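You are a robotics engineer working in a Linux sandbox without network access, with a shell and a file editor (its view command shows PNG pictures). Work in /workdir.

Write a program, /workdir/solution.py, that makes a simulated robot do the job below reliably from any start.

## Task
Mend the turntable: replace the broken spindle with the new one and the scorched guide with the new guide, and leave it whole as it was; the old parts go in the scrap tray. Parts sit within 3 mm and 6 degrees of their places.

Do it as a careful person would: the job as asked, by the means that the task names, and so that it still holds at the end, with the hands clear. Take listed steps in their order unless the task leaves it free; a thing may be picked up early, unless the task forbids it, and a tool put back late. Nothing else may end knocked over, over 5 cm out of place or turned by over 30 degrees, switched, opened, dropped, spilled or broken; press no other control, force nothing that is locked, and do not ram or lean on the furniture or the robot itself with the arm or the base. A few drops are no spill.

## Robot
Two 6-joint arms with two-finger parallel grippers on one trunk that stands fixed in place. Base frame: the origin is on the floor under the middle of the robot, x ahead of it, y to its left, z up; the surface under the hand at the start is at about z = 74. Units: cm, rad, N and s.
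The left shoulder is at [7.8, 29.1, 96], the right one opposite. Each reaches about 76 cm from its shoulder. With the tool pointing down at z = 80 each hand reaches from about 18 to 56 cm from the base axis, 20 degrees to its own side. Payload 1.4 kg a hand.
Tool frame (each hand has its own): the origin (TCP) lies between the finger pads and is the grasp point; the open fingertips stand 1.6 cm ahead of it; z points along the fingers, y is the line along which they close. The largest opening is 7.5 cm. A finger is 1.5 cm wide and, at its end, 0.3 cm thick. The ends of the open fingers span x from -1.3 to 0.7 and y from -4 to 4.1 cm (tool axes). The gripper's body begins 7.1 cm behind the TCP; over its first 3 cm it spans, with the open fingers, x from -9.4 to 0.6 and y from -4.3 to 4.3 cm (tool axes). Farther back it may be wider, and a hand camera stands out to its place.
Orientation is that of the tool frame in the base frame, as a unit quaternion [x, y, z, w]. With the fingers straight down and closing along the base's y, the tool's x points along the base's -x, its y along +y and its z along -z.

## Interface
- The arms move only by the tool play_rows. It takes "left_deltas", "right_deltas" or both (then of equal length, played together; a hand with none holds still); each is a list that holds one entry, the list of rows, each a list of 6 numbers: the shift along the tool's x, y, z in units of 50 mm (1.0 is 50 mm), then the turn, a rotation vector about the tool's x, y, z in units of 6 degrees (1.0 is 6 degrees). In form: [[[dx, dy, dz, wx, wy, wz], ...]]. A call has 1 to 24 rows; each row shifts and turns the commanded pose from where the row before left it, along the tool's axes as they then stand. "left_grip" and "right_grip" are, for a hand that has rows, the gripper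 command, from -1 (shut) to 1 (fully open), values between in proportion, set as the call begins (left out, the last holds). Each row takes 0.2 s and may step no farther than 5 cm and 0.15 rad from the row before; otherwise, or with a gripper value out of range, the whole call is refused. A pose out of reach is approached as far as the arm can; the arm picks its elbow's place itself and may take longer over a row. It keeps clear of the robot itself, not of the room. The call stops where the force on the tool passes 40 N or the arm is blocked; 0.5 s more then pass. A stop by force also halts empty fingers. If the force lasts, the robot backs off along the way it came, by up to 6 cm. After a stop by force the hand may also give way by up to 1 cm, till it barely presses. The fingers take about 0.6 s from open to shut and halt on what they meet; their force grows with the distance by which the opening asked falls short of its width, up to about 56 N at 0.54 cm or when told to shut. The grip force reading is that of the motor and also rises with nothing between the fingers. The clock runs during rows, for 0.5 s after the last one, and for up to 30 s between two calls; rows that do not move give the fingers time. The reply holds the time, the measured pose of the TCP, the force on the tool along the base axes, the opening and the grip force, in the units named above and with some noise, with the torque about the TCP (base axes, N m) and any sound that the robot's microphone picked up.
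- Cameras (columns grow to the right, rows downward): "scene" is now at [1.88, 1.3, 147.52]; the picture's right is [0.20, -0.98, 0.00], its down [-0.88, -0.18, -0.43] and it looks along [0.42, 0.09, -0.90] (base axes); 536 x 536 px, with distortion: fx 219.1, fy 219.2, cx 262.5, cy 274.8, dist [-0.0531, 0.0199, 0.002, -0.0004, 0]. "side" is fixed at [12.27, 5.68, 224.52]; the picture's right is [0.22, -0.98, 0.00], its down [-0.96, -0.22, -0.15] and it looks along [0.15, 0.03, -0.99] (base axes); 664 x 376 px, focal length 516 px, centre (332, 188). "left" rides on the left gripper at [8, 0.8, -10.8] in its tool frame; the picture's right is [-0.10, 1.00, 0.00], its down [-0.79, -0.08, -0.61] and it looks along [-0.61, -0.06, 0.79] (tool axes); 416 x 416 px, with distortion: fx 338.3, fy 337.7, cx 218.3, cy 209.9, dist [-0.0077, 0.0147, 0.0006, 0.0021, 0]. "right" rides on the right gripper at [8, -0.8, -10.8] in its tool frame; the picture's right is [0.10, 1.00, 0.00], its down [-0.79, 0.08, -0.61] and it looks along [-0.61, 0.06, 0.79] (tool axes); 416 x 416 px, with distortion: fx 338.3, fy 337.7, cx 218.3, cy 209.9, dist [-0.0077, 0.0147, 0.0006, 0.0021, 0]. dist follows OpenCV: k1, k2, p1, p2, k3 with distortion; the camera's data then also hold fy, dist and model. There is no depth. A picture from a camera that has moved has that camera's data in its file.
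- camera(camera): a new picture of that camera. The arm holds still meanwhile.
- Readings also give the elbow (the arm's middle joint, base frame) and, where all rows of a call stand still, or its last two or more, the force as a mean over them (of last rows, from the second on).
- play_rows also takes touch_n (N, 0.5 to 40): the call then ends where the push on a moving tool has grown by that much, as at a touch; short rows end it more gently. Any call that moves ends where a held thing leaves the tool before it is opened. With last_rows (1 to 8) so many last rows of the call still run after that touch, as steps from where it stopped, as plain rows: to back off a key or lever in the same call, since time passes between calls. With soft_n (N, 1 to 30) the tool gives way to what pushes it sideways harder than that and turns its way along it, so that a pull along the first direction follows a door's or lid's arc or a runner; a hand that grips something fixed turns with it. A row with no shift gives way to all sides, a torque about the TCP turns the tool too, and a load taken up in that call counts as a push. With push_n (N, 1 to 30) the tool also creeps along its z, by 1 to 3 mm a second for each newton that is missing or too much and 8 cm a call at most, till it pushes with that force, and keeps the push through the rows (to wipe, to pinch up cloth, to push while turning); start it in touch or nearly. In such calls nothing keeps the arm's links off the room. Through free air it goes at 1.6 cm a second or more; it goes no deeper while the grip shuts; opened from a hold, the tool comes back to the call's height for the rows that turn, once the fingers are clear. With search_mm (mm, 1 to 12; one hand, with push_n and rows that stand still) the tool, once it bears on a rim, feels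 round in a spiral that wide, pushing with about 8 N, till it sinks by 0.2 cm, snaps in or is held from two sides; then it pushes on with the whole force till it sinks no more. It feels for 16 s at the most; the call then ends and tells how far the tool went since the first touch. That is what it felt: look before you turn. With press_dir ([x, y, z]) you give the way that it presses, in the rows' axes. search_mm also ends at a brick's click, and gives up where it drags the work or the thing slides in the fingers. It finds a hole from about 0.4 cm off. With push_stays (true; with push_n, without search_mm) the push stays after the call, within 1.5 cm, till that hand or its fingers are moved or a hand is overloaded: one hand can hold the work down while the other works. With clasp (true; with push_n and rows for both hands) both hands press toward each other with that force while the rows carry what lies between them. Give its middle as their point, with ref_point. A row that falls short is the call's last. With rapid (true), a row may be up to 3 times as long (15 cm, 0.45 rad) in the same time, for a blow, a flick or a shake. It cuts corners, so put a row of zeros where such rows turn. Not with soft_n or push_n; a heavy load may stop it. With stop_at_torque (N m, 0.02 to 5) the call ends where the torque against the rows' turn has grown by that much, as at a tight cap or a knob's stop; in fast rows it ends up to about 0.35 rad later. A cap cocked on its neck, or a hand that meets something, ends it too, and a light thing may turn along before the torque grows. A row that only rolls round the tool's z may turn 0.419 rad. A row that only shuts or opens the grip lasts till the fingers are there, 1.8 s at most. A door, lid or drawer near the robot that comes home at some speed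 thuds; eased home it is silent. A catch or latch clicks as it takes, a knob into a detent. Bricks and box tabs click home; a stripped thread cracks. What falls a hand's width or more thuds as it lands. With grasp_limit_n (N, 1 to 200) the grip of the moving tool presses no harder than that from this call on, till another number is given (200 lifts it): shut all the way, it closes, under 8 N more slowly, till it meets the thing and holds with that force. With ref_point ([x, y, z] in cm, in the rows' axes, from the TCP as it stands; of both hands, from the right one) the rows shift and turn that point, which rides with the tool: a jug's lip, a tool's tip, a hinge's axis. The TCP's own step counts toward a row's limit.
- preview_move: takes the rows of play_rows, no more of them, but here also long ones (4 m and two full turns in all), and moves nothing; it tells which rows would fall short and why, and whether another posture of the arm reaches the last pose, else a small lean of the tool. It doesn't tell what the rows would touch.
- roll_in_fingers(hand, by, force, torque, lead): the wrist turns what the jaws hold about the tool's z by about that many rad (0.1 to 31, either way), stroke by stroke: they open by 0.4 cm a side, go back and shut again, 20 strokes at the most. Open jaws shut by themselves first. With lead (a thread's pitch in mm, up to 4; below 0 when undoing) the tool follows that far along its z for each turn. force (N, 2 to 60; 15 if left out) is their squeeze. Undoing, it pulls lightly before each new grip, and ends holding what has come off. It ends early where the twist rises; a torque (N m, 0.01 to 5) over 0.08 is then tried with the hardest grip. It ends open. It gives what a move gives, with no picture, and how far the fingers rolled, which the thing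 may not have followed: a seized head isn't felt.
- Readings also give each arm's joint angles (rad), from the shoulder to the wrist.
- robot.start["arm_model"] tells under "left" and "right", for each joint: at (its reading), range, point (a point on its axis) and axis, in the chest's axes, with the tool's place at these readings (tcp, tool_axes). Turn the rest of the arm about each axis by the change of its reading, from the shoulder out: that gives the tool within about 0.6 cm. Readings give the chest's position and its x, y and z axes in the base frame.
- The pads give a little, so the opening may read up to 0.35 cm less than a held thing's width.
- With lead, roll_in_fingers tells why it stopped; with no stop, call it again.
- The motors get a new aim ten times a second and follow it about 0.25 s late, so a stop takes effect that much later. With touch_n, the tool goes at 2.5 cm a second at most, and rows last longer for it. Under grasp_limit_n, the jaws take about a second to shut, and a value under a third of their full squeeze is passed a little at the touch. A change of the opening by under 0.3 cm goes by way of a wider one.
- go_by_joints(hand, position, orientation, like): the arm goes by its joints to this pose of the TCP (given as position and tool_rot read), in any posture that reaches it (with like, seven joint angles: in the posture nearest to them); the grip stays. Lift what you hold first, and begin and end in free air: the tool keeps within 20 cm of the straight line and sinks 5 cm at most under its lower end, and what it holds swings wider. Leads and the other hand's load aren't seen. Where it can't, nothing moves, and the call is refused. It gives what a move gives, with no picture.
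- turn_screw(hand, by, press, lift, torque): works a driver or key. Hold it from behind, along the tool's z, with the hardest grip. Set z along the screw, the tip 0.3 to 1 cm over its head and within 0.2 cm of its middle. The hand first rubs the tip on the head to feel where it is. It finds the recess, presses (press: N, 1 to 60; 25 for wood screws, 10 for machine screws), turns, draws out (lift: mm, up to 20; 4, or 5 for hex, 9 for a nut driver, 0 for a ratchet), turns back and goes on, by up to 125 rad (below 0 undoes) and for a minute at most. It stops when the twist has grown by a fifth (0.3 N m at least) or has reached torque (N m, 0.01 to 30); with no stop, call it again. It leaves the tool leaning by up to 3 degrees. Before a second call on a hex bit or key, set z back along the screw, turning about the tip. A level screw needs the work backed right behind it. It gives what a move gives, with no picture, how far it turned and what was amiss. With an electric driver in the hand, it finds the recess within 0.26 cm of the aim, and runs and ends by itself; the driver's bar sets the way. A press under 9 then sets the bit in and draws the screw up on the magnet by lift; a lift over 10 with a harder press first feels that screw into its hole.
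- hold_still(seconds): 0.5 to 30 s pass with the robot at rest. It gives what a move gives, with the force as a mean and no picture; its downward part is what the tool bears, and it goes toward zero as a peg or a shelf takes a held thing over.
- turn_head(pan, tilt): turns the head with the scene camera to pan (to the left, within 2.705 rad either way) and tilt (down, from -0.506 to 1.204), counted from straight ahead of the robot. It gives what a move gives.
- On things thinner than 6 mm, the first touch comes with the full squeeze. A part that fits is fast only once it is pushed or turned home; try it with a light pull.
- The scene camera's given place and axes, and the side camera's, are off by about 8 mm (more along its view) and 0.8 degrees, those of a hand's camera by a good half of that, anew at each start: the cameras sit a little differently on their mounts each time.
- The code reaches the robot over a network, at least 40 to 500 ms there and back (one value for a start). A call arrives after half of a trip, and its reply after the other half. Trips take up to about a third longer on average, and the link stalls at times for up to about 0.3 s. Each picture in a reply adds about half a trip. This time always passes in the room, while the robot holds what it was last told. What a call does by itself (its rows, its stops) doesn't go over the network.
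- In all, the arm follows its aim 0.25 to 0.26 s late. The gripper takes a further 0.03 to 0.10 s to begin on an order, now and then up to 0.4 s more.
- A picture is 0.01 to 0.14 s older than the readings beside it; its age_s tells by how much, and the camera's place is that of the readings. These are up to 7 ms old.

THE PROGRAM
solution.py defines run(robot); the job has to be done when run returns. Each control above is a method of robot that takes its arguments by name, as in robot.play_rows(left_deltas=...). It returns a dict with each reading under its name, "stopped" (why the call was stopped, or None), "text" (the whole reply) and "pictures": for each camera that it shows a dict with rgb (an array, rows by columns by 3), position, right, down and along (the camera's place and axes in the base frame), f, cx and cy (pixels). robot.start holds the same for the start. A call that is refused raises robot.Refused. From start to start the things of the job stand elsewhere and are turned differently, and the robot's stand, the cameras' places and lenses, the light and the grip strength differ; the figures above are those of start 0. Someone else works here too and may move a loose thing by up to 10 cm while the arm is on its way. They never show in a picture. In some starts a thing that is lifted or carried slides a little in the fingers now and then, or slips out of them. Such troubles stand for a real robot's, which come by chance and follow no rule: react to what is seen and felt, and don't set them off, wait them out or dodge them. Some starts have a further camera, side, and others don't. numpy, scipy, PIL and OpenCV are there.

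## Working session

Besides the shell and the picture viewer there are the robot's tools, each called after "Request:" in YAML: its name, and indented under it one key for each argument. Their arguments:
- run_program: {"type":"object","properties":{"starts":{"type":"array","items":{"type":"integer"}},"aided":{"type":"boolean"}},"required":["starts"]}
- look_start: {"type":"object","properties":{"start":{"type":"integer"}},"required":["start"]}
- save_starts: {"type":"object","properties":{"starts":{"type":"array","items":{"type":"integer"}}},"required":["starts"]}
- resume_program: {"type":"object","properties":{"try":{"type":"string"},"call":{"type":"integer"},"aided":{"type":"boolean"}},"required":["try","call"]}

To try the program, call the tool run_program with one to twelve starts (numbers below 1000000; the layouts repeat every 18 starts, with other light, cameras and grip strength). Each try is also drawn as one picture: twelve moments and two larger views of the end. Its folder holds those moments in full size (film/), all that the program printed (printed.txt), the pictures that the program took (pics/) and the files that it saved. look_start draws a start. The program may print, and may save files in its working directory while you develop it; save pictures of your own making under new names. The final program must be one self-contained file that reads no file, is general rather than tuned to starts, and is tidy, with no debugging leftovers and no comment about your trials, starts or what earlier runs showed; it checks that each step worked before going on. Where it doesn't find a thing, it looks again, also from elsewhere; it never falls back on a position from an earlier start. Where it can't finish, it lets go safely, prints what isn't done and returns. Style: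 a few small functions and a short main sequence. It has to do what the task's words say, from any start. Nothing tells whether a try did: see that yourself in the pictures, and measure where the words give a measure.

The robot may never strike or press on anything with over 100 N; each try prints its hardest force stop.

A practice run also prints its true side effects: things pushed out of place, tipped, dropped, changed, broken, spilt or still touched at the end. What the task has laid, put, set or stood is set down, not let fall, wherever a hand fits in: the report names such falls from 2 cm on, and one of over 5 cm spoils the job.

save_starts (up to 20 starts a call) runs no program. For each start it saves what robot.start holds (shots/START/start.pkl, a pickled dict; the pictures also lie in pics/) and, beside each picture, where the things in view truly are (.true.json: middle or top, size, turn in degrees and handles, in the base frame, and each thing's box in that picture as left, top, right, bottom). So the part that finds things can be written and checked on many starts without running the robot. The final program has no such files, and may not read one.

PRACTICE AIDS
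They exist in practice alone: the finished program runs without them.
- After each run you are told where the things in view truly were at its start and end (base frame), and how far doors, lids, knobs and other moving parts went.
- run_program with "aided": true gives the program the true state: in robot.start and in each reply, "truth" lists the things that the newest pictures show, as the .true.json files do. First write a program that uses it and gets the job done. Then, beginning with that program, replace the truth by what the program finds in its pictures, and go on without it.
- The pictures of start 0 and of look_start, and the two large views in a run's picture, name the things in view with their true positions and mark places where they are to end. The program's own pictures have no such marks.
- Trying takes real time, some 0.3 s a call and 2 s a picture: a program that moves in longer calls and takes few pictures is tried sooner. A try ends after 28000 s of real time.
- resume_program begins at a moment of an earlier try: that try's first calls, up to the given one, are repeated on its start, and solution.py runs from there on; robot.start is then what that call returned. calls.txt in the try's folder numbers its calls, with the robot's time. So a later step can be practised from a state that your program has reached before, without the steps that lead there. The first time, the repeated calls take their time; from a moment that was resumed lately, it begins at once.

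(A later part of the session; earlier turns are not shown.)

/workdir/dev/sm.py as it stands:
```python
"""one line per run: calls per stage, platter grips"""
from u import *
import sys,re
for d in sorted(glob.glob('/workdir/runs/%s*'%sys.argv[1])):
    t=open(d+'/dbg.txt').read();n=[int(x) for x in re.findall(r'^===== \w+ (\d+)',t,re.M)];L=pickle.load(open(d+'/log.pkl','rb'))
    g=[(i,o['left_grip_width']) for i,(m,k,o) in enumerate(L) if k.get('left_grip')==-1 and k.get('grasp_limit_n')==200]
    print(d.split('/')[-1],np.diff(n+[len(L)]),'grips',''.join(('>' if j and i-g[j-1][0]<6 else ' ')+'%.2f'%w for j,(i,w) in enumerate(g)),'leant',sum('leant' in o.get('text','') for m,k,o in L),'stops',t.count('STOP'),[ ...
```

Request:
run_program:
  starts: [43,64,82,100,103,104,105,106,107,108,109,110]
  aided: true

```text
start 43: the program ran to its end; ended at 1430 s after 646 calls; force stops 0; side effects: none; picture: runs/045_start43/film.png
truly, at the start (base frame, cm): new guide middle [43.3, 41.2, 74.7], turned -71.0 degrees; glass platter middle [43.0, 13.0, 81.1], turned -90.0 degrees; new spindle middle [33.7, -23.4, 75.4], turned 0.0 degrees; scrap top [49.5, -19.0, 74.4], turned -90.0 degrees; drilled block middle [31.5, -12.0, 74.8], turned -90.0 degrees; first new guide wheel middle [45.9, 33.7, 74.7], turned to -0.0 degrees (shut 0.0, open 360.0); third new guide wheel middle [35.4, 42.8, 74.7], turned to -0.0 degrees (shut 0.0, open 360.0); scrap tray middle [49.5, -19.0, 75.5], turned -90.0 degrees; second new guide wheel middle [48.5, 47.3, 74.7], turned to -0.0 degrees (shut 0.0, open 360.0)
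truly, at the end (base frame, cm): new guide middle [42.7, 13.1, 79.2], turned -41.0 degrees; glass platter middle [42.8, 13.0, 81.1], turned -89.0 degrees; new spindle middle [43.0, 12.8, 79.0], turned -90.0 degrees; broken spindle middle [50.4, -18.9, 75.8], turned -92.0 degrees; scorched guide middle [50.0, -18.9, 75.1], turned -45.0 degrees; scrap top [49.5, -19.0, 74.4], turned -90.0 degrees; third scorched guide wheel middle [42.3, -20.9, 75.1], turned to -32.6 degrees (shut 0.0, open 360.0); scrap tray middle [49.5, -19.0, 75.5], turned -90.0 degrees; first scorched guide wheel middle [55.7, -24.5, 75.1], turned to 4.0 degrees (shut 0.0, open 360.0); drilled block middle [31.5, -12.0, 74.8], turned -90.0 degrees; second scorched guide wheel middle [52.2, -11.1, 75.1], turned to 11.2 degrees (shut 0.0, open 360.0)
truly, parts that move: first new guide wheel turns from 0 (shut) to 360 (open) degrees: -0 at the start, -286.6 to -0 on the way, -187.5 at the end; third new guide wheel turns from 0 (shut) to 360 (open) degrees: -0 at the start, -158.5 to 10.5 on the way, -155.8 at the end; second new guide wheel turns from 0 (shut) to 360 (open) degrees: -0 at the start, -678.7 to -0 on the way, -123.2 at the end; third scorched guide wheel turns from 0 (shut) to 360 (open) degrees: -30.4 at the start, -32.6 to -30.4 on the way, -32.6 at the end; first scorched guide wheel turns from 0 (shut) to 360 (open) degrees: 4 at the start, 4 to 4 on the way, 4 at the end; second scorched guide wheel turns from 0 (shut) to 360 (open) degrees: 9.6 at the start, 9.6 to 12.8 on the way, 11.2 at the end
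new guide: it is not between the fingers; trying again

start 64: the program ran to its end; ended at 959 s after 501 calls; force stops 0; side effects: none; picture: runs/045_start64/film.png
truly, at the start (base frame, cm): new guide middle [46.1, 42.0, 74.7], turned -66.0 degrees; glass platter middle [48.0, 13.0, 81.1], turned -90.0 degrees; new spindle middle [31.5, -14.1, 75.2], turned -95.0 degrees; scrap top [54.5, -19.0, 74.4], turned -90.0 degrees; drilled block middle [36.2, -15.4, 74.8], turned -92.0 degrees; first new guide wheel middle [49.4, 34.7, 74.7], turned to 0.0 degrees (shut 0.0, open 360.0); scrap tray middle [54.5, -19.0, 75.5], turned -90.0 degrees
truly, at the end (base frame, cm): new guide middle [47.9, 13.0, 79.2], turned -40.0 degrees; glass platter middle [47.9, 13.1, 81.1], turned -92.0 degrees; new spindle middle [48.0, 12.8, 79.0], turned -89.0 degrees; broken spindle middle [55.4, -18.6, 75.8], turned -97.0 degrees; scorched guide middle [55.1, -18.9, 75.1], turned -45.0 degrees; scrap top [54.5, -19.0, 74.4], turned -90.0 degrees; third scorched guide wheel middle [47.4, -21.0, 75.1], turned to -2.7 degrees (shut 0.0, open 360.0); drilled block middle [36.2, -15.4, 74.8], turned -92.0 degrees; scrap tray middle [54.5, -19.0, 75.5], turned -90.0 degrees; first scorched guide wheel middle [60.8, -24.5, 75.1], turned to -1.6 degrees (shut 0.0, open 360.0); second scorched guide wheel middle [57.1, -11.1, 75.1], turned to -21.8 degrees (shut 0.0, open 360.0)
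truly, parts that move: first new guide wheel turns from 0 (shut) to 360 (open) degrees: 0 at the start, -3.8 to 3.1 on the way, -0.9 at the end; third new guide wheel turns from 0 (shut) to 360 (open) degrees: -0 at the start, -1 to 0.9 on the way, 0.6 at the end; second new guide wheel turns from 0 (shut) to 360 (open) degrees: -0 at the start, -12.3 to -0 on the way, -12.1 at the end; third scorched guide wheel turns from 0 (shut) to 360 (open) degrees: 2.8 at the start, -2.7 to 2.8 on the way, -2.7 at the end; first scorched guide wheel turns from 0 (shut) to 360 (open) degrees: -1.6 at the start, -1.6 to -1.6 on the way, -1.6 at the end; second scorched guide wheel turns from 0 (shut) to 360 (open) degrees: -11.9 at the start, -21.8 to -11.9 on the way, -21.8 at the end

start 82: the program ran to its end; ended at 969 s after 534 calls; force stops 0; side effects: none; picture: runs/045_start82/film.png
truly, at the start (base frame, cm): new guide middle [46.1, 42.0, 74.7], turned -66.0 degrees; glass platter middle [48.0, 13.0, 81.1], turned -90.0 degrees; new spindle middle [31.5, -14.1, 75.2], turned -95.0 degrees; scrap top [54.5, -19.0, 74.4], turned -90.0 degrees; drilled block middle [36.2, -15.4, 74.8], turned -92.0 degrees; third new guide wheel middle [38.1, 42.8, 74.7], turned to -0.0 degrees (shut 0.0, open 360.0); scrap tray middle [54.5, -19.0, 75.5], turned -90.0 degrees; second new guide wheel middle [50.8, 48.4, 74.7], turned to -0.0 degrees (shut 0.0, open 360.0)
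truly, at the end (base frame, cm): new guide middle [47.9, 12.9, 79.2], turned -42.0 degrees; glass platter middle [47.9, 12.8, 81.1], turned -91.0 degrees; new spindle middle [48.0, 12.8, 79.0], turned -91.0 degrees; broken spindle middle [55.5, -18.9, 75.8], turned -92.0 degrees; scorched guide middle [55.2, -18.8, 75.1], turned -45.0 degrees; scrap top [54.5, -19.0, 74.4], turned -90.0 degrees; third scorched guide wheel middle [47.5, -20.9, 75.1], turned to -4.5 degrees (shut 0.0, open 360.0); drilled block middle [36.2, -15.4, 74.8], turned -92.0 degrees; scrap tray middle [54.5, -19.0, 75.5], turned -90.0 degrees; first scorched guide wheel middle [60.9, -24.5, 75.1], turned to 1.0 degrees (shut 0.0, open 360.0); second scorched guide wheel middle [57.3, -11.1, 75.1], turned to 18.6 degrees (shut 0.0, open 360.0)
truly, parts that move: third new guide wheel turns from 0 (shut) to 360 (open) degrees: -0 at the start, -0 to 0.4 on the way, 0.4 at the end; second new guide wheel turns from 0 (shut) to 360 (open) degrees: -0 at the start, -1.3 to -0 on the way, -0.7 at the end; first new guide wheel turns from 0 (shut) to 360 (open) degrees: 0 at the start, -0.7 to 2.2 on the way, 2.2 at the end; third scorched guide wheel turns from 0 (shut) to 360 (open) degrees: -3.3 at the start, -4.5 to -3.3 on the way, -4.5 at the end; first scorched guide wheel turns from 0 (shut) to 360 (open) degrees: 0.7 at the start, -7.1 to 1.6 on the way, 1 at the end; second scorched guide wheel turns from 0 (shut) to 360 (open) degrees: 6.2 at the start, 5.4 to 18.6 on the way, 18.6 at the end
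new spindle: it has been moved; trying again
scorched guide: it is not between the fingers; trying again
glass platter: it is not between the fingers; trying again

start 100: the program ran to its end; ended at 666 s after 345 calls; force stops 0; side effects: none; picture: runs/045_start100/film.png
truly, at the start (base frame, cm): new guide middle [46.1, 42.0, 74.7], turned -66.0 degrees; glass platter middle [48.0, 13.0, 81.1], turned -90.0 degrees; new spindle middle [31.5, -14.1, 75.2], turned -95.0 degrees; scrap top [54.5, -19.0, 74.4], turned -90.0 degrees; drilled block middle [36.2, -15.4, 74.8], turned -92.0 degrees; first new guide wheel middle [49.4, 34.7, 74.7], turned to 0.0 degrees (shut 0.0, open 360.0); scrap tray middle [54.5, -19.0, 75.5], turned -90.0 degrees
truly, at the end (base frame, cm): new guide middle [48.0, 13.0, 79.2], turned -40.0 degrees; glass platter middle [47.9, 13.1, 81.1], turned -88.0 degrees; new spindle middle [48.0, 12.8, 79.0], turned -90.0 degrees; broken spindle middle [55.3, -18.9, 75.8], turned -97.0 degrees; scorched guide middle [55.3, -18.7, 75.1], turned -46.0 degrees; scrap top [54.5, -19.0, 74.4], turned -90.0 degrees; third scorched guide wheel middle [47.6, -20.7, 75.1], turned to -3.3 degrees (shut 0.0, open 360.0); drilled block middle [36.2, -15.4, 74.8], turned -92.0 degrees; scrap tray middle [54.5, -19.0, 75.5], turned -90.0 degrees; first scorched guide wheel middle [60.9, -24.5, 75.1], turned to -4.4 degrees (shut 0.0, open 360.0); second scorched guide wheel middle [57.5, -11.0, 75.1], turned to -7.1 degrees (shut 0.0, open 360.0)
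truly, parts that move: first new guide wheel turns from 0 (shut) to 360 (open) degrees: 0 at the start, -0.1 to 3 on the way, 3 at the end; third new guide wheel turns from 0 (shut) to 360 (open) degrees: -0 at the start, -0 to 2.4 on the way, 2.4 at the end; second new guide wheel turns from 0 (shut) to 360 (open) degrees: -0 at the start, -4.8 to -0 on the way, -4.8 at the end; third scorched guide wheel turns from 0 (shut) to 360 (open) degrees: -0.5 at the start, -3.3 to -0.5 on the way, -3.3 at the end; first scorched guide wheel turns from 0 (shut) to 360 (open) degrees: -7.4 at the start, -7.5 to -4.4 on the way, -4.4 at the end; second scorched guide wheel turns from 0 (shut) to 360 (open) degrees: -5.6 at the start, -7.2 to -3.2 on the way, -7.1 at the end
new spindle: it has been moved; trying again

start 103: the program ran to its end; ended at 591 s after 288 calls; force stops 0; side effects: none; picture: runs/045_start103/film.png
truly, at the start (base frame, cm): new guide middle [42.5, 39.4, 74.7], turned -57.0 degrees; glass platter middle [43.0, 8.0, 81.1], turned -90.0 degrees; new spindle middle [26.0, -16.7, 75.4], turned 6.0 degrees; scrap top [49.5, -24.0, 74.4], turned -90.0 degrees; drilled block middle [31.5, -17.0, 74.8], turned -90.0 degrees; third new guide wheel middle [34.5, 39.0, 74.7], turned to -0.0 degrees (shut 0.0, open 360.0); first new guide wheel middle [46.9, 32.8, 74.7], turned to 0.0 degrees (shut 0.0, open 360.0); scrap tray middle [49.5, -24.0, 75.5], turned -90.0 degrees
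truly, at the end (base frame, cm): new guide middle [43.0, 8.0, 79.2], turned -40.0 degrees; glass platter middle [42.8, 8.1, 81.1], turned -92.0 degrees; broken spindle middle [50.7, -24.2, 75.8], turned -99.0 degrees; scorched guide middle [50.3, -24.1, 75.1], turned -45.0 degrees; scrap top [49.5, -24.0, 74.4], turned -90.0 degrees; third scorched guide wheel middle [42.5, -26.1, 75.1], turned to 0.9 degrees (shut 0.0, open 360.0); drilled block middle [31.5, -17.0, 74.8], turned -90.0 degrees; scrap tray middle [49.5, -24.0, 75.5], turned -90.0 degrees; first scorched guide wheel middle [55.9, -29.8, 75.1], turned to 1.2 degrees (shut 0.0, open 360.0); second scorched guide wheel middle [52.4, -16.4, 75.1], turned to -17.6 degrees (shut 0.0, open 360.0)
truly, parts that move: third new guide wheel turns from 0 (shut) to 360 (open) degrees: -0 at the start, -1.1 to -0 on the way, -1.1 at the end; first new guide wheel turns from 0 (shut) to 360 (open) degrees: 0 at the start, 0 to 0.8 on the way, 0.7 at the end; second new guide wheel turns from 0 (shut) to 360 (open) degrees: -0 at the start, -2 to -0 on the way, -1.5 at the end; third scorched guide wheel turns from 0 (shut) to 360 (open) degrees: 1.3 at the start, 0.3 to 1.3 on the way, 0.9 at the end; first scorched guide wheel turns from 0 (shut) to 360 (open) degrees: 0.1 at the start, 0.1 to 1.8 on the way, 1.2 at the end; second scorched guide wheel turns from 0 (shut) to 360 (open) degrees: -6 at the start, -17.6 to -6 on the way, -17.6 at the end

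start 104: the program ran to its end; ended at 685 s after 342 calls; force stops 0; side effects: none; picture: runs/045_start104/film.png
truly, at the start (base frame, cm): new guide middle [41.1, 33.1, 74.7], turned -84.0 degrees; glass platter middle [43.0, 3.0, 81.1], turned -90.0 degrees; new spindle middle [29.4, -15.5, 75.4], turned 115.0 degrees; scorched guide middle [43.0, 3.0, 79.2], turned -40.0 degrees; scrap top [49.5, -29.0, 74.4], turned -90.0 degrees; drilled block middle [31.5, -22.0, 74.8], turned -90.0 degrees; first new guide wheel middle [41.9, 25.2, 74.7], turned to -0.0 degrees (shut 0.0, open 360.0); scrap tray middle [49.5, -29.0, 75.5], turned -90.0 degrees
truly, at the end (base frame, cm): new guide middle [43.1, 3.0, 79.2], turned -38.0 degrees; glass platter middle [42.9, 3.1, 81.1], turned -89.0 degrees; new spindle middle [43.0, 2.8, 79.0], turned -91.0 degrees; broken spindle middle [50.4, -29.4, 75.8], turned -92.0 degrees; scorched guide middle [49.9, -29.0, 75.1], turned -45.0 degrees; scrap top [49.5, -29.0, 74.4], turned -90.0 degrees; third scorched guide wheel middle [42.2, -31.0, 75.1], turned to -37.1 degrees (shut 0.0, open 360.0); drilled block middle [31.5, -22.0, 74.8], turned -90.0 degrees; scrap tray middle [49.5, -29.0, 75.5], turned -90.0 degrees; first scorched guide wheel middle [55.6, -34.6, 75.1], turned to -3.9 degrees (shut 0.0, open 360.0); second scorched guide wheel middle [52.0, -21.2, 75.1], turned to 15.1 degrees (shut 0.0, open 360.0)
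truly, parts that move: first new guide wheel turns from 0 (shut) to 360 (open) degrees: -0 at the start, -0 to 1 on the way, 1 at the end; third new guide wheel turns from 0 (shut) to 360 (open) degrees: -0 at the start, -0 to 0.9 on the way, 0.9 at the end; second new guide wheel turns from 0 (shut) to 360 (open) degrees: -0 at the start, -1.6 to -0 on the way, -1.2 at the end; third scorched guide wheel turns from 0 (shut) to 360 (open) degrees: -34 at the start, -37.1 to -34 on the way, -37.1 at the end; first scorched guide wheel turns from 0 (shut) to 360 (open) degrees: -6 at the start, -6 to -3.9 on the way, -3.9 at the end; second scorched guide wheel turns from 0 (shut) to 360 (open) degrees: 17.4 at the start, 14.8 to 18 on the way, 15.1 at the end
glass platter: it is not between the fingers; trying again

start 105: the program ran to its end; ended at 667 s after 381 calls; force stops 0; side effects: none; picture: runs/045_start105/film.png
truly, at the start (base frame, cm): new guide middle [50.5, 33.9, 74.7], turned -65.0 degrees; glass platter middle [48.0, 3.0, 81.1], turned -90.0 degrees; new spindle middle [36.1, -31.6, 75.4], turned 5.0 degrees; scorched guide middle [48.0, 3.0, 79.2], turned -40.0 degrees; scrap top [54.5, -29.0, 74.4], turned -90.0 degrees; drilled block middle [36.5, -22.0, 74.8], turned -90.0 degrees; third new guide wheel middle [42.6, 34.6, 74.7], turned to -0.0 degrees (shut 0.0, open 360.0); scrap tray middle [54.5, -29.0, 75.5], turned -90.0 degrees; second new guide wheel middle [55.2, 40.4, 74.7], turned to -0.0 degrees (shut 0.0, open 360.0)
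truly, at the end (base frame, cm): new guide middle [47.8, 2.9, 79.2], turned -41.0 degrees; glass platter middle [48.1, 3.0, 81.1], turned -89.0 degrees; broken spindle middle [55.2, -29.0, 75.8], turned -89.0 degrees; scorched guide middle [55.1, -28.9, 75.1], turned -45.0 degrees; scrap top [54.5, -29.0, 74.4], turned -90.0 degrees; third scorched guide wheel middle [47.4, -31.0, 75.1], turned to -15.7 degrees (shut 0.0, open 360.0); drilled block middle [36.5, -22.0, 74.8], turned -90.0 degrees; scrap tray middle [54.5, -29.0, 75.5], turned -90.0 degrees; first scorched guide wheel middle [60.7, -34.6, 75.1], turned to 9.9 degrees (shut 0.0, open 360.0); second scorched guide wheel middle [57.2, -21.2, 75.1], turned to 9.0 degrees (shut 0.0, open 360.0)
truly, parts that move: third new guide wheel turns from 0 (shut) to 360 (open) degrees: -0 at the start, -0 to 2.2 on the way, 2.2 at the end; second new guide wheel turns from 0 (shut) to 360 (open) degrees: -0 at the start, -3 to -0 on the way, -3 at the end; first new guide wheel turns from 0 (shut) to 360 (open) degrees: -0 at the start, -4.6 to -0 on the way, -2 at the end; third scorched guide wheel turns from 0 (shut) to 360 (open) degrees: -15.6 at the start, -16 to -15.6 on the way, -15.7 at the end; first scorched guide wheel turns from 0 (shut) to 360 (open) degrees: 9.2 at the start, 9.2 to 9.9 on the way, 9.9 at the end; second scorched guide wheel turns from 0 (shut) to 360 (open) degrees: 13.4 at the start, 9 to 15.6 on the way, 9 at the end

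start 106: the program ran to its end; ended at 500 s after 273 calls; force stops 0; side effects: none; picture: runs/045_start106/film.png
truly, at the start (base frame, cm): new guide middle [31.8, 44.0, 74.7], turned -80.0 degrees; glass platter middle [38.0, 13.0, 81.1], turned -90.0 degrees; new spindle middle [25.3, -18.6, 75.4], turned 167.0 degrees; scrap top [44.5, -19.0, 74.4], turned -90.0 degrees; drilled block middle [28.1, -14.9, 74.8], turned -100.0 degrees; first new guide wheel middle [33.3, 36.1, 74.7], turned to 0.0 degrees (shut 0.0, open 360.0); scrap tray middle [44.5, -19.0, 75.5], turned -90.0 degrees; leaflet middle [68.6, 10.3, 87.3], turned -93.0 degrees
truly, at the end (base frame, cm): new guide middle [37.9, 13.0, 79.2], turned -39.0 degrees; glass platter middle [37.9, 13.0, 81.1], turned -90.0 degrees; new spindle middle [38.0, 12.8, 79.0], turned -90.0 degrees; broken spindle middle [45.2, -18.8, 75.8], turned -89.0 degrees; scorched guide middle [44.8, -18.9, 75.1], turned -45.0 degrees; scrap top [44.5, -19.0, 74.4], turned -90.0 degrees; third scorched guide wheel middle [37.1, -21.0, 75.1], turned to 3.0 degrees (shut 0.0, open 360.0); first scorched guide wheel middle [50.5, -24.5, 75.1], turned to 6.5 degrees (shut 0.0, open 360.0); scrap tray middle [44.5, -19.0, 75.5], turned -90.0 degrees; drilled block middle [28.1, -14.9, 74.8], turned -100.0 degrees; second scorched guide wheel middle [46.8, -11.1, 75.1], turned to -10.3 degrees (shut 0.0, open 360.0)
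truly, parts that move: first new guide wheel turns from 0 (shut) to 360 (open) degrees: 0 at the start, -0.9 to 0.6 on the way, 0.6 at the end; second new guide wheel turns from 0 (shut) to 360 (open) degrees: -0 at the start, -1.1 to -0 on the way, -1 at the end; third new guide wheel turns from 0 (shut) to 360 (open) degrees: -0 at the start, -0 to 0.3 on the way, 0.3 at the end; third scorched guide wheel turns from 0 (shut) to 360 (open) degrees: -0.2 at the start, -0.2 to 3 on the way, 3 at the end; second scorched guide wheel turns from 0 (shut) to 360 (open) degrees: -8.3 at the start, -10.3 to -8.3 on the way, -10.3 at the end; first scorched guide wheel turns from 0 (shut) to 360 (open) degrees: -0.6 at the start, -0.7 to 6.5 on the way, 6.5 at the end

start 107: the program ran to its end; ended at 523 s after 284 calls; force stops 0; side effects: none; picture: runs/045_start107/film.png
truly, at the start (base frame, cm): new guide middle [36.5, 46.1, 74.7], turned -64.0 degrees; glass platter middle [43.0, 13.0, 81.1], turned -90.0 degrees; new spindle middle [29.5, -10.4, 75.4], turned -122.0 degrees; scrap top [49.5, -19.0, 74.4], turned -90.0 degrees; drilled block middle [28.6, -14.9, 74.8], turned -85.0 degrees; first new guide wheel middle [39.9, 38.9, 74.7], turned to -0.0 degrees (shut 0.0, open 360.0); scrap tray middle [49.5, -19.0, 75.5], turned -90.0 degrees
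truly, at the end (base frame, cm): new guide middle [42.9, 13.0, 79.2], turned -40.0 degrees; glass platter middle [42.9, 12.9, 81.1], turned -89.0 degrees; new spindle middle [43.0, 12.8, 79.0], turned -90.0 degrees; broken spindle middle [50.1, -18.4, 75.8], turned -89.0 degrees; scorched guide middle [50.0, -18.7, 75.1], turned -45.0 degrees; scrap top [49.5, -19.0, 74.4], turned -90.0 degrees; third scorched guide wheel middle [42.3, -20.8, 75.1], turned to -18.0 degrees (shut 0.0, open 360.0); drilled block middle [28.6, -14.9, 74.8], turned -85.0 degrees; scrap tray middle [49.5, -19.0, 75.5], turned -90.0 degrees; first scorched guide wheel middle [55.7, -24.4, 75.1], turned to 3.6 degrees (shut 0.0, open 360.0)
truly, parts that move: first new guide wheel turns from 0 (shut) to 360 (open) degrees: -0 at the start, -1.2 to -0 on the way, -0.6 at the end; third new guide wheel turns from 0 (shut) to 360 (open) degrees: -0 at the start, -1.1 to -0 on the way, -1.1 at the end; second new guide wheel turns from 0 (shut) to 360 (open) degrees: -0 at the start, -0.2 to 1.4 on the way, 1.4 at the end; third scorched guide wheel turns from 0 (shut) to 360 (open) degrees: -19.4 at the start, -19.4 to -18 on the way, -18 at the end; first scorched guide wheel turns from 0 (shut) to 360 (open) degrees: 3.6 at the start, 3.6 to 3.6 on the way, 3.6 at the end; second scorched guide wheel turns from 0 (shut) to 360 (open) degrees: 1.1 at the start, -0.5 to 1.1 on the way, -0.3 at the end

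start 108: the program ran to its end; ended at 617 s after 279 calls; force stops 0; side effects: none; picture: runs/045_start108/film.png
truly, at the start (base frame, cm): new guide middle [32.1, 41.1, 74.7], turned -68.0 degrees; glass platter middle [38.0, 8.0, 81.1], turned -90.0 degrees; new spindle middle [25.0, -9.6, 75.4], turned 23.0 degrees; scrap top [44.5, -24.0, 74.4], turned -90.0 degrees; drilled block middle [26.5, -17.0, 74.8], turned -90.0 degrees; first new guide wheel middle [35.2, 33.7, 74.7], turned to 0.0 degrees (shut 0.0, open 360.0); scrap tray middle [44.5, -24.0, 75.5], turned -90.0 degrees
truly, at the end (base frame, cm): new guide middle [37.9, 8.1, 79.2], turned -40.0 degrees; glass platter middle [37.8, 8.1, 81.1], turned -93.0 degrees; new spindle middle [38.0, 7.8, 79.0], turned -89.0 degrees; broken spindle middle [45.0, -24.3, 75.8], turned -93.0 degrees; scorched guide middle [44.9, -23.7, 75.1], turned -45.0 degrees; scrap top [44.5, -24.0, 74.4], turned -90.0 degrees; third scorched guide wheel middle [37.1, -25.8, 75.1], turned to 6.6 degrees (shut 0.0, open 360.0); scrap tray middle [44.5, -24.0, 75.5], turned -90.0 degrees; first scorched guide wheel middle [50.5, -29.4, 75.1], turned to -1.3 degrees (shut 0.0, open 360.0); drilled block middle [26.5, -17.0, 74.8], turned -90.0 degrees; second scorched guide wheel middle [46.9, -16.0, 75.1], turned to -8.8 degrees (shut 0.0, open 360.0)
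truly, parts that move: first new guide wheel turns from 0 (shut) to 360 (open) degrees: 0 at the start, 0 to 1.9 on the way, 1.9 at the end; second new guide wheel turns from 0 (shut) to 360 (open) degrees: -0 at the start, -0.7 to -0 on the way, -0 at the end; third scorched guide wheel turns from 0 (shut) to 360 (open) degrees: 7.4 at the start, 6.6 to 7.4 on the way, 6.6 at the end; first scorched guide wheel turns from 0 (shut) to 360 (open) degrees: -1.3 at the start, -1.3 to -1.3 on the way, -1.3 at the end; second scorched guide wheel turns from 0 (shut) to 360 (open) degrees: -5.8 at the start, -8.9 to -5.8 on the way, -8.8 at the end; third new guide wheel turns from 0 (shut) to 360 (open) degrees: -0 at the start, -0 to 0.6 on the way, 0.1 at the end

start 109: the program ran to its end; ended at 587 s after 299 calls; force stops 1, the hardest at 40 N; side effects: none; picture: runs/045_start109/film.png
truly, at the start (base frame, cm): new guide middle [35.4, 44.7, 74.7], turned -94.0 degrees; glass platter middle [38.0, 13.0, 81.1], turned -90.0 degrees; new spindle middle [25.9, -21.1, 75.4], turned -16.0 degrees; scorched guide middle [38.0, 13.0, 79.2], turned -40.0 degrees; scrap top [44.5, -19.0, 74.4], turned -90.0 degrees; drilled block middle [26.5, -12.0, 74.8], turned -90.0 degrees; scrap tray middle [44.5, -19.0, 75.5], turned -90.0 degrees; first new guide wheel middle [34.8, 36.7, 74.7], turned to -0.0 degrees (shut 0.0, open 360.0); second new guide wheel middle [42.6, 48.1, 74.7], turned to -0.0 degrees (shut 0.0, open 360.0)
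truly, at the end (base frame, cm): new guide middle [37.9, 13.0, 79.2], turned -40.0 degrees; glass platter middle [37.9, 13.1, 81.1], turned -90.0 degrees; new spindle middle [38.0, 12.8, 79.0], turned -90.0 degrees; broken spindle middle [44.9, -18.8, 75.8], turned -89.0 degrees; scorched guide middle [44.9, -19.0, 75.1], turned -45.0 degrees; scrap top [44.5, -19.0, 74.4], turned -90.0 degrees; third scorched guide wheel middle [37.2, -21.2, 75.1], turned to -38.5 degrees (shut 0.0, open 360.0); first scorched guide wheel middle [50.6, -24.7, 75.1], turned to 7.6 degrees (shut 0.0, open 360.0); scrap tray middle [44.5, -19.0, 75.5], turned -90.0 degrees; drilled block middle [26.5, -12.0, 74.8], turned -90.0 degrees
truly, parts that move: first new guide wheel turns from 0 (shut) to 360 (open) degrees: -0 at the start, -0 to 4.6 on the way, 4.6 at the end; second new guide wheel turns from 0 (shut) to 360 (open) degrees: -0 at the start, -2.5 to -0 on the way, -2.2 at the end; third new guide wheel turns from 0 (shut) to 360 (open) degrees: -0 at the start, -0 to -0 on the way, 0 at the end; third scorched guide wheel turns from 0 (shut) to 360 (open) degrees: -38.5 at the start, -40.1 to -38.5 on the way, -38.5 at the end; first scorched guide wheel turns from 0 (shut) to 360 (open) degrees: 15 at the start, 7.6 to 15 on the way, 7.6 at the end; second scorched guide wheel turns from 0 (shut) to 360 (open) degrees: 4.3 at the start, 4.3 to 4.3 on the way, 4.3 at the end

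start 110: the program ran to its end; ended at 642 s after 351 calls; force stops 1, the hardest at 40 N; side effects: none; picture: runs/045_start110/film.png
truly, at the start (base frame, cm): new guide middle [41.9, 36.5, 74.7], turned -67.0 degrees; glass platter middle [48.0, 3.0, 81.1], turned -90.0 degrees; new spindle middle [34.4, -19.8, 75.4], turned -156.0 degrees; scrap top [54.5, -29.0, 74.4], turned -90.0 degrees; drilled block middle [38.1, -22.5, 74.8], turned -89.0 degrees; first new guide wheel middle [45.0, 29.1, 74.7], turned to 0.0 degrees (shut 0.0, open 360.0); scrap tray middle [54.5, -29.0, 75.5], turned -90.0 degrees
truly, at the end (base frame, cm): new guide middle [47.9, 3.0, 79.2], turned -40.0 degrees; glass platter middle [48.0, 3.1, 81.1], turned -89.0 degrees; new spindle middle [48.0, 2.8, 79.0], turned -90.0 degrees; broken spindle middle [55.0, -29.0, 75.8], turned -92.0 degrees; scorched guide middle [54.8, -28.9, 75.1], turned -45.0 degrees; scrap top [54.5, -29.0, 74.4], turned -90.0 degrees; third scorched guide wheel middle [47.0, -31.0, 75.1], turned to -2.3 degrees (shut 0.0, open 360.0); drilled block middle [38.1, -22.5, 74.8], turned -89.0 degrees; scrap tray middle [54.5, -29.0, 75.5], turned -90.0 degrees; first scorched guide wheel middle [60.4, -34.6, 75.1], turned to -1.0 degrees (shut 0.0, open 360.0); second scorched guide wheel middle [56.8, -21.2, 75.1], turned to -28.3 degrees (shut 0.0, open 360.0)
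truly, parts that move: first new guide wheel turns from 0 (shut) to 360 (open) degrees: 0 at the start, -0.3 to 13.3 on the way, 4.3 at the end; third new guide wheel turns from 0 (shut) to 360 (open) degrees: -0 at the start, -0 to 1.2 on the way, 1.2 at the end; second new guide wheel turns from 0 (shut) to 360 (open) degrees: -0 at the start, -2 to -0 on the way, -1.9 at the end; third scorched guide wheel turns from 0 (shut) to 360 (open) degrees: -0.3 at the start, -2.4 to -0.3 on the way, -2.3 at the end; first scorched guide wheel turns from 0 (shut) to 360 (open) degrees: 0.1 at the start, -1 to 1.5 on the way, -1 at the end; second scorched guide wheel turns from 0 (shut) to 360 (open) degrees: -18.6 at the start, -28.3 to -18.6 on the way, -28.3 at the end
```

```bash
cd /workdir/dev; python sm.py 045 | cut -c1-220; for s in 43 64 82 105; do echo $s; grep -h "MISFIT" ../runs/045_start$s/dbg.txt; done; for s in 109 110; do grep -B4 -A3 "STOP" ../runs/045_start$s/dbg.txt | cut -c1-260; done
```

```text
045_start100 [ 39  32   3 117  77  64  12   2] grips  0.43>0.49 0.43>0.43>0.43>0.41>0.41 leant 0 stops 0 ['pop', 'snap']
045_start103 [41 28  3 78 86 40 11  2] grips  0.49 0.70 leant 0 stops 0 ['pop', 'snap']
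045_start104 [39 66  3 84 83 55 11  2] grips  0.43>0.43>0.40>0.40>1.27 0.47 0.47 leant 0 stops 0 ['pop', 'snap']
045_start105 [ 40  45   3  76 114  91  11   2] grips  0.41>0.44>0.85>0.78>0.41 0.44>0.82>0.48 0.48 leant 0 stops 0 ['pop', 'snap']
045_start106 [42 27  3 69 80 40 11  2] grips  0.49 0.49 leant 0 stops 0 ['pop', 'snap']
045_start107 [40 33  3 70 76 49 12  2] grips  0.46>0.53 0.49 leant 0 stops 0 ['pop', 'snap']
045_start108 [45 29  3 70 76 44 11  2] grips  0.47 0.79>0.54 leant 0 stops 0 ['pop', 'snap']
045_start109 [42 36  3 77 71 58 11  2] grips  0.43>0.96>0.49 0.85>0.78>0.41 leant 0 stops 0 ['pop', 'snap']
045_start110 [40 33  3 80 85 98 11  2] grips  1.16>0.40 0.60 0.90>0.54 leant 0 stops 0 ['pop', 'snap']
045_start43 [ 40  72   3  96 143 280  11   2] grips  0.46>0.49 0.38>0.41>0.43>0.43>0.41 0.46>0.43>0.46>0.51 0.41>0.43>0.46>0.43>0.41 0.41>0.54 0.41>0.51 0.43>0.51 0.43>0.54 leant 0 stops 1 ['pop', 'snap']
045_start64 [ 40  32   3 132  78 204  11   2] grips  0.86>0.51 0.89>0.73>0.43 0.41>0.38>0.89>0.84>0.51 0.70 leant 0 stops 0 ['pop', 'snap']
045_start82 [ 40  35   3 203 107 134  11   2] grips  0.73>0.67 0.92>0.87>0.42 0.59 0.45>0.81>0.48 leant 0 stops 2 ['pop', 'snap']
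43
>> MISFIT [0.28 0.04] [[43.0, 13.3, 81.1], [42.9, 12.9, 79.2]]
>> MISFIT [0.22 0.29] [[43.2, 13.0, 81.1], [42.8, 12.8, 79.2]]
>> MISFIT [0.18 0.23] [[42.8, 13.0, 81.1], [42.7, 13.1, 79.2]]
64
>> MISFIT [0.3  0.24] [[47.7, 12.9, 81.1], [47.9, 13.2, 79.2]]
>> MISFIT [0.12 0.11] [[47.9, 13.1, 81.1], [47.9, 13.0, 79.2]]
82
>> MISFIT [0.25 0.21] [[47.7, 12.9, 81.1], [47.8, 13.0, 79.2]]
>> MISFIT [1.82 0.08] [[48.0, 11.2, 81.4], [48.0, 12.9, 79.2]]
>> MISFIT [0.19 0.09] [[47.9, 12.8, 81.1], [47.9, 12.9, 79.2]]
105
>> MISFIT [0.22 0.1 ] [[48.1, 3.1, 81.1], [47.9, 3.0, 79.2]]
>> MISFIT [0.11 0.16] [[48.1, 3.0, 81.1], [47.8, 2.9, 79.2]]
```

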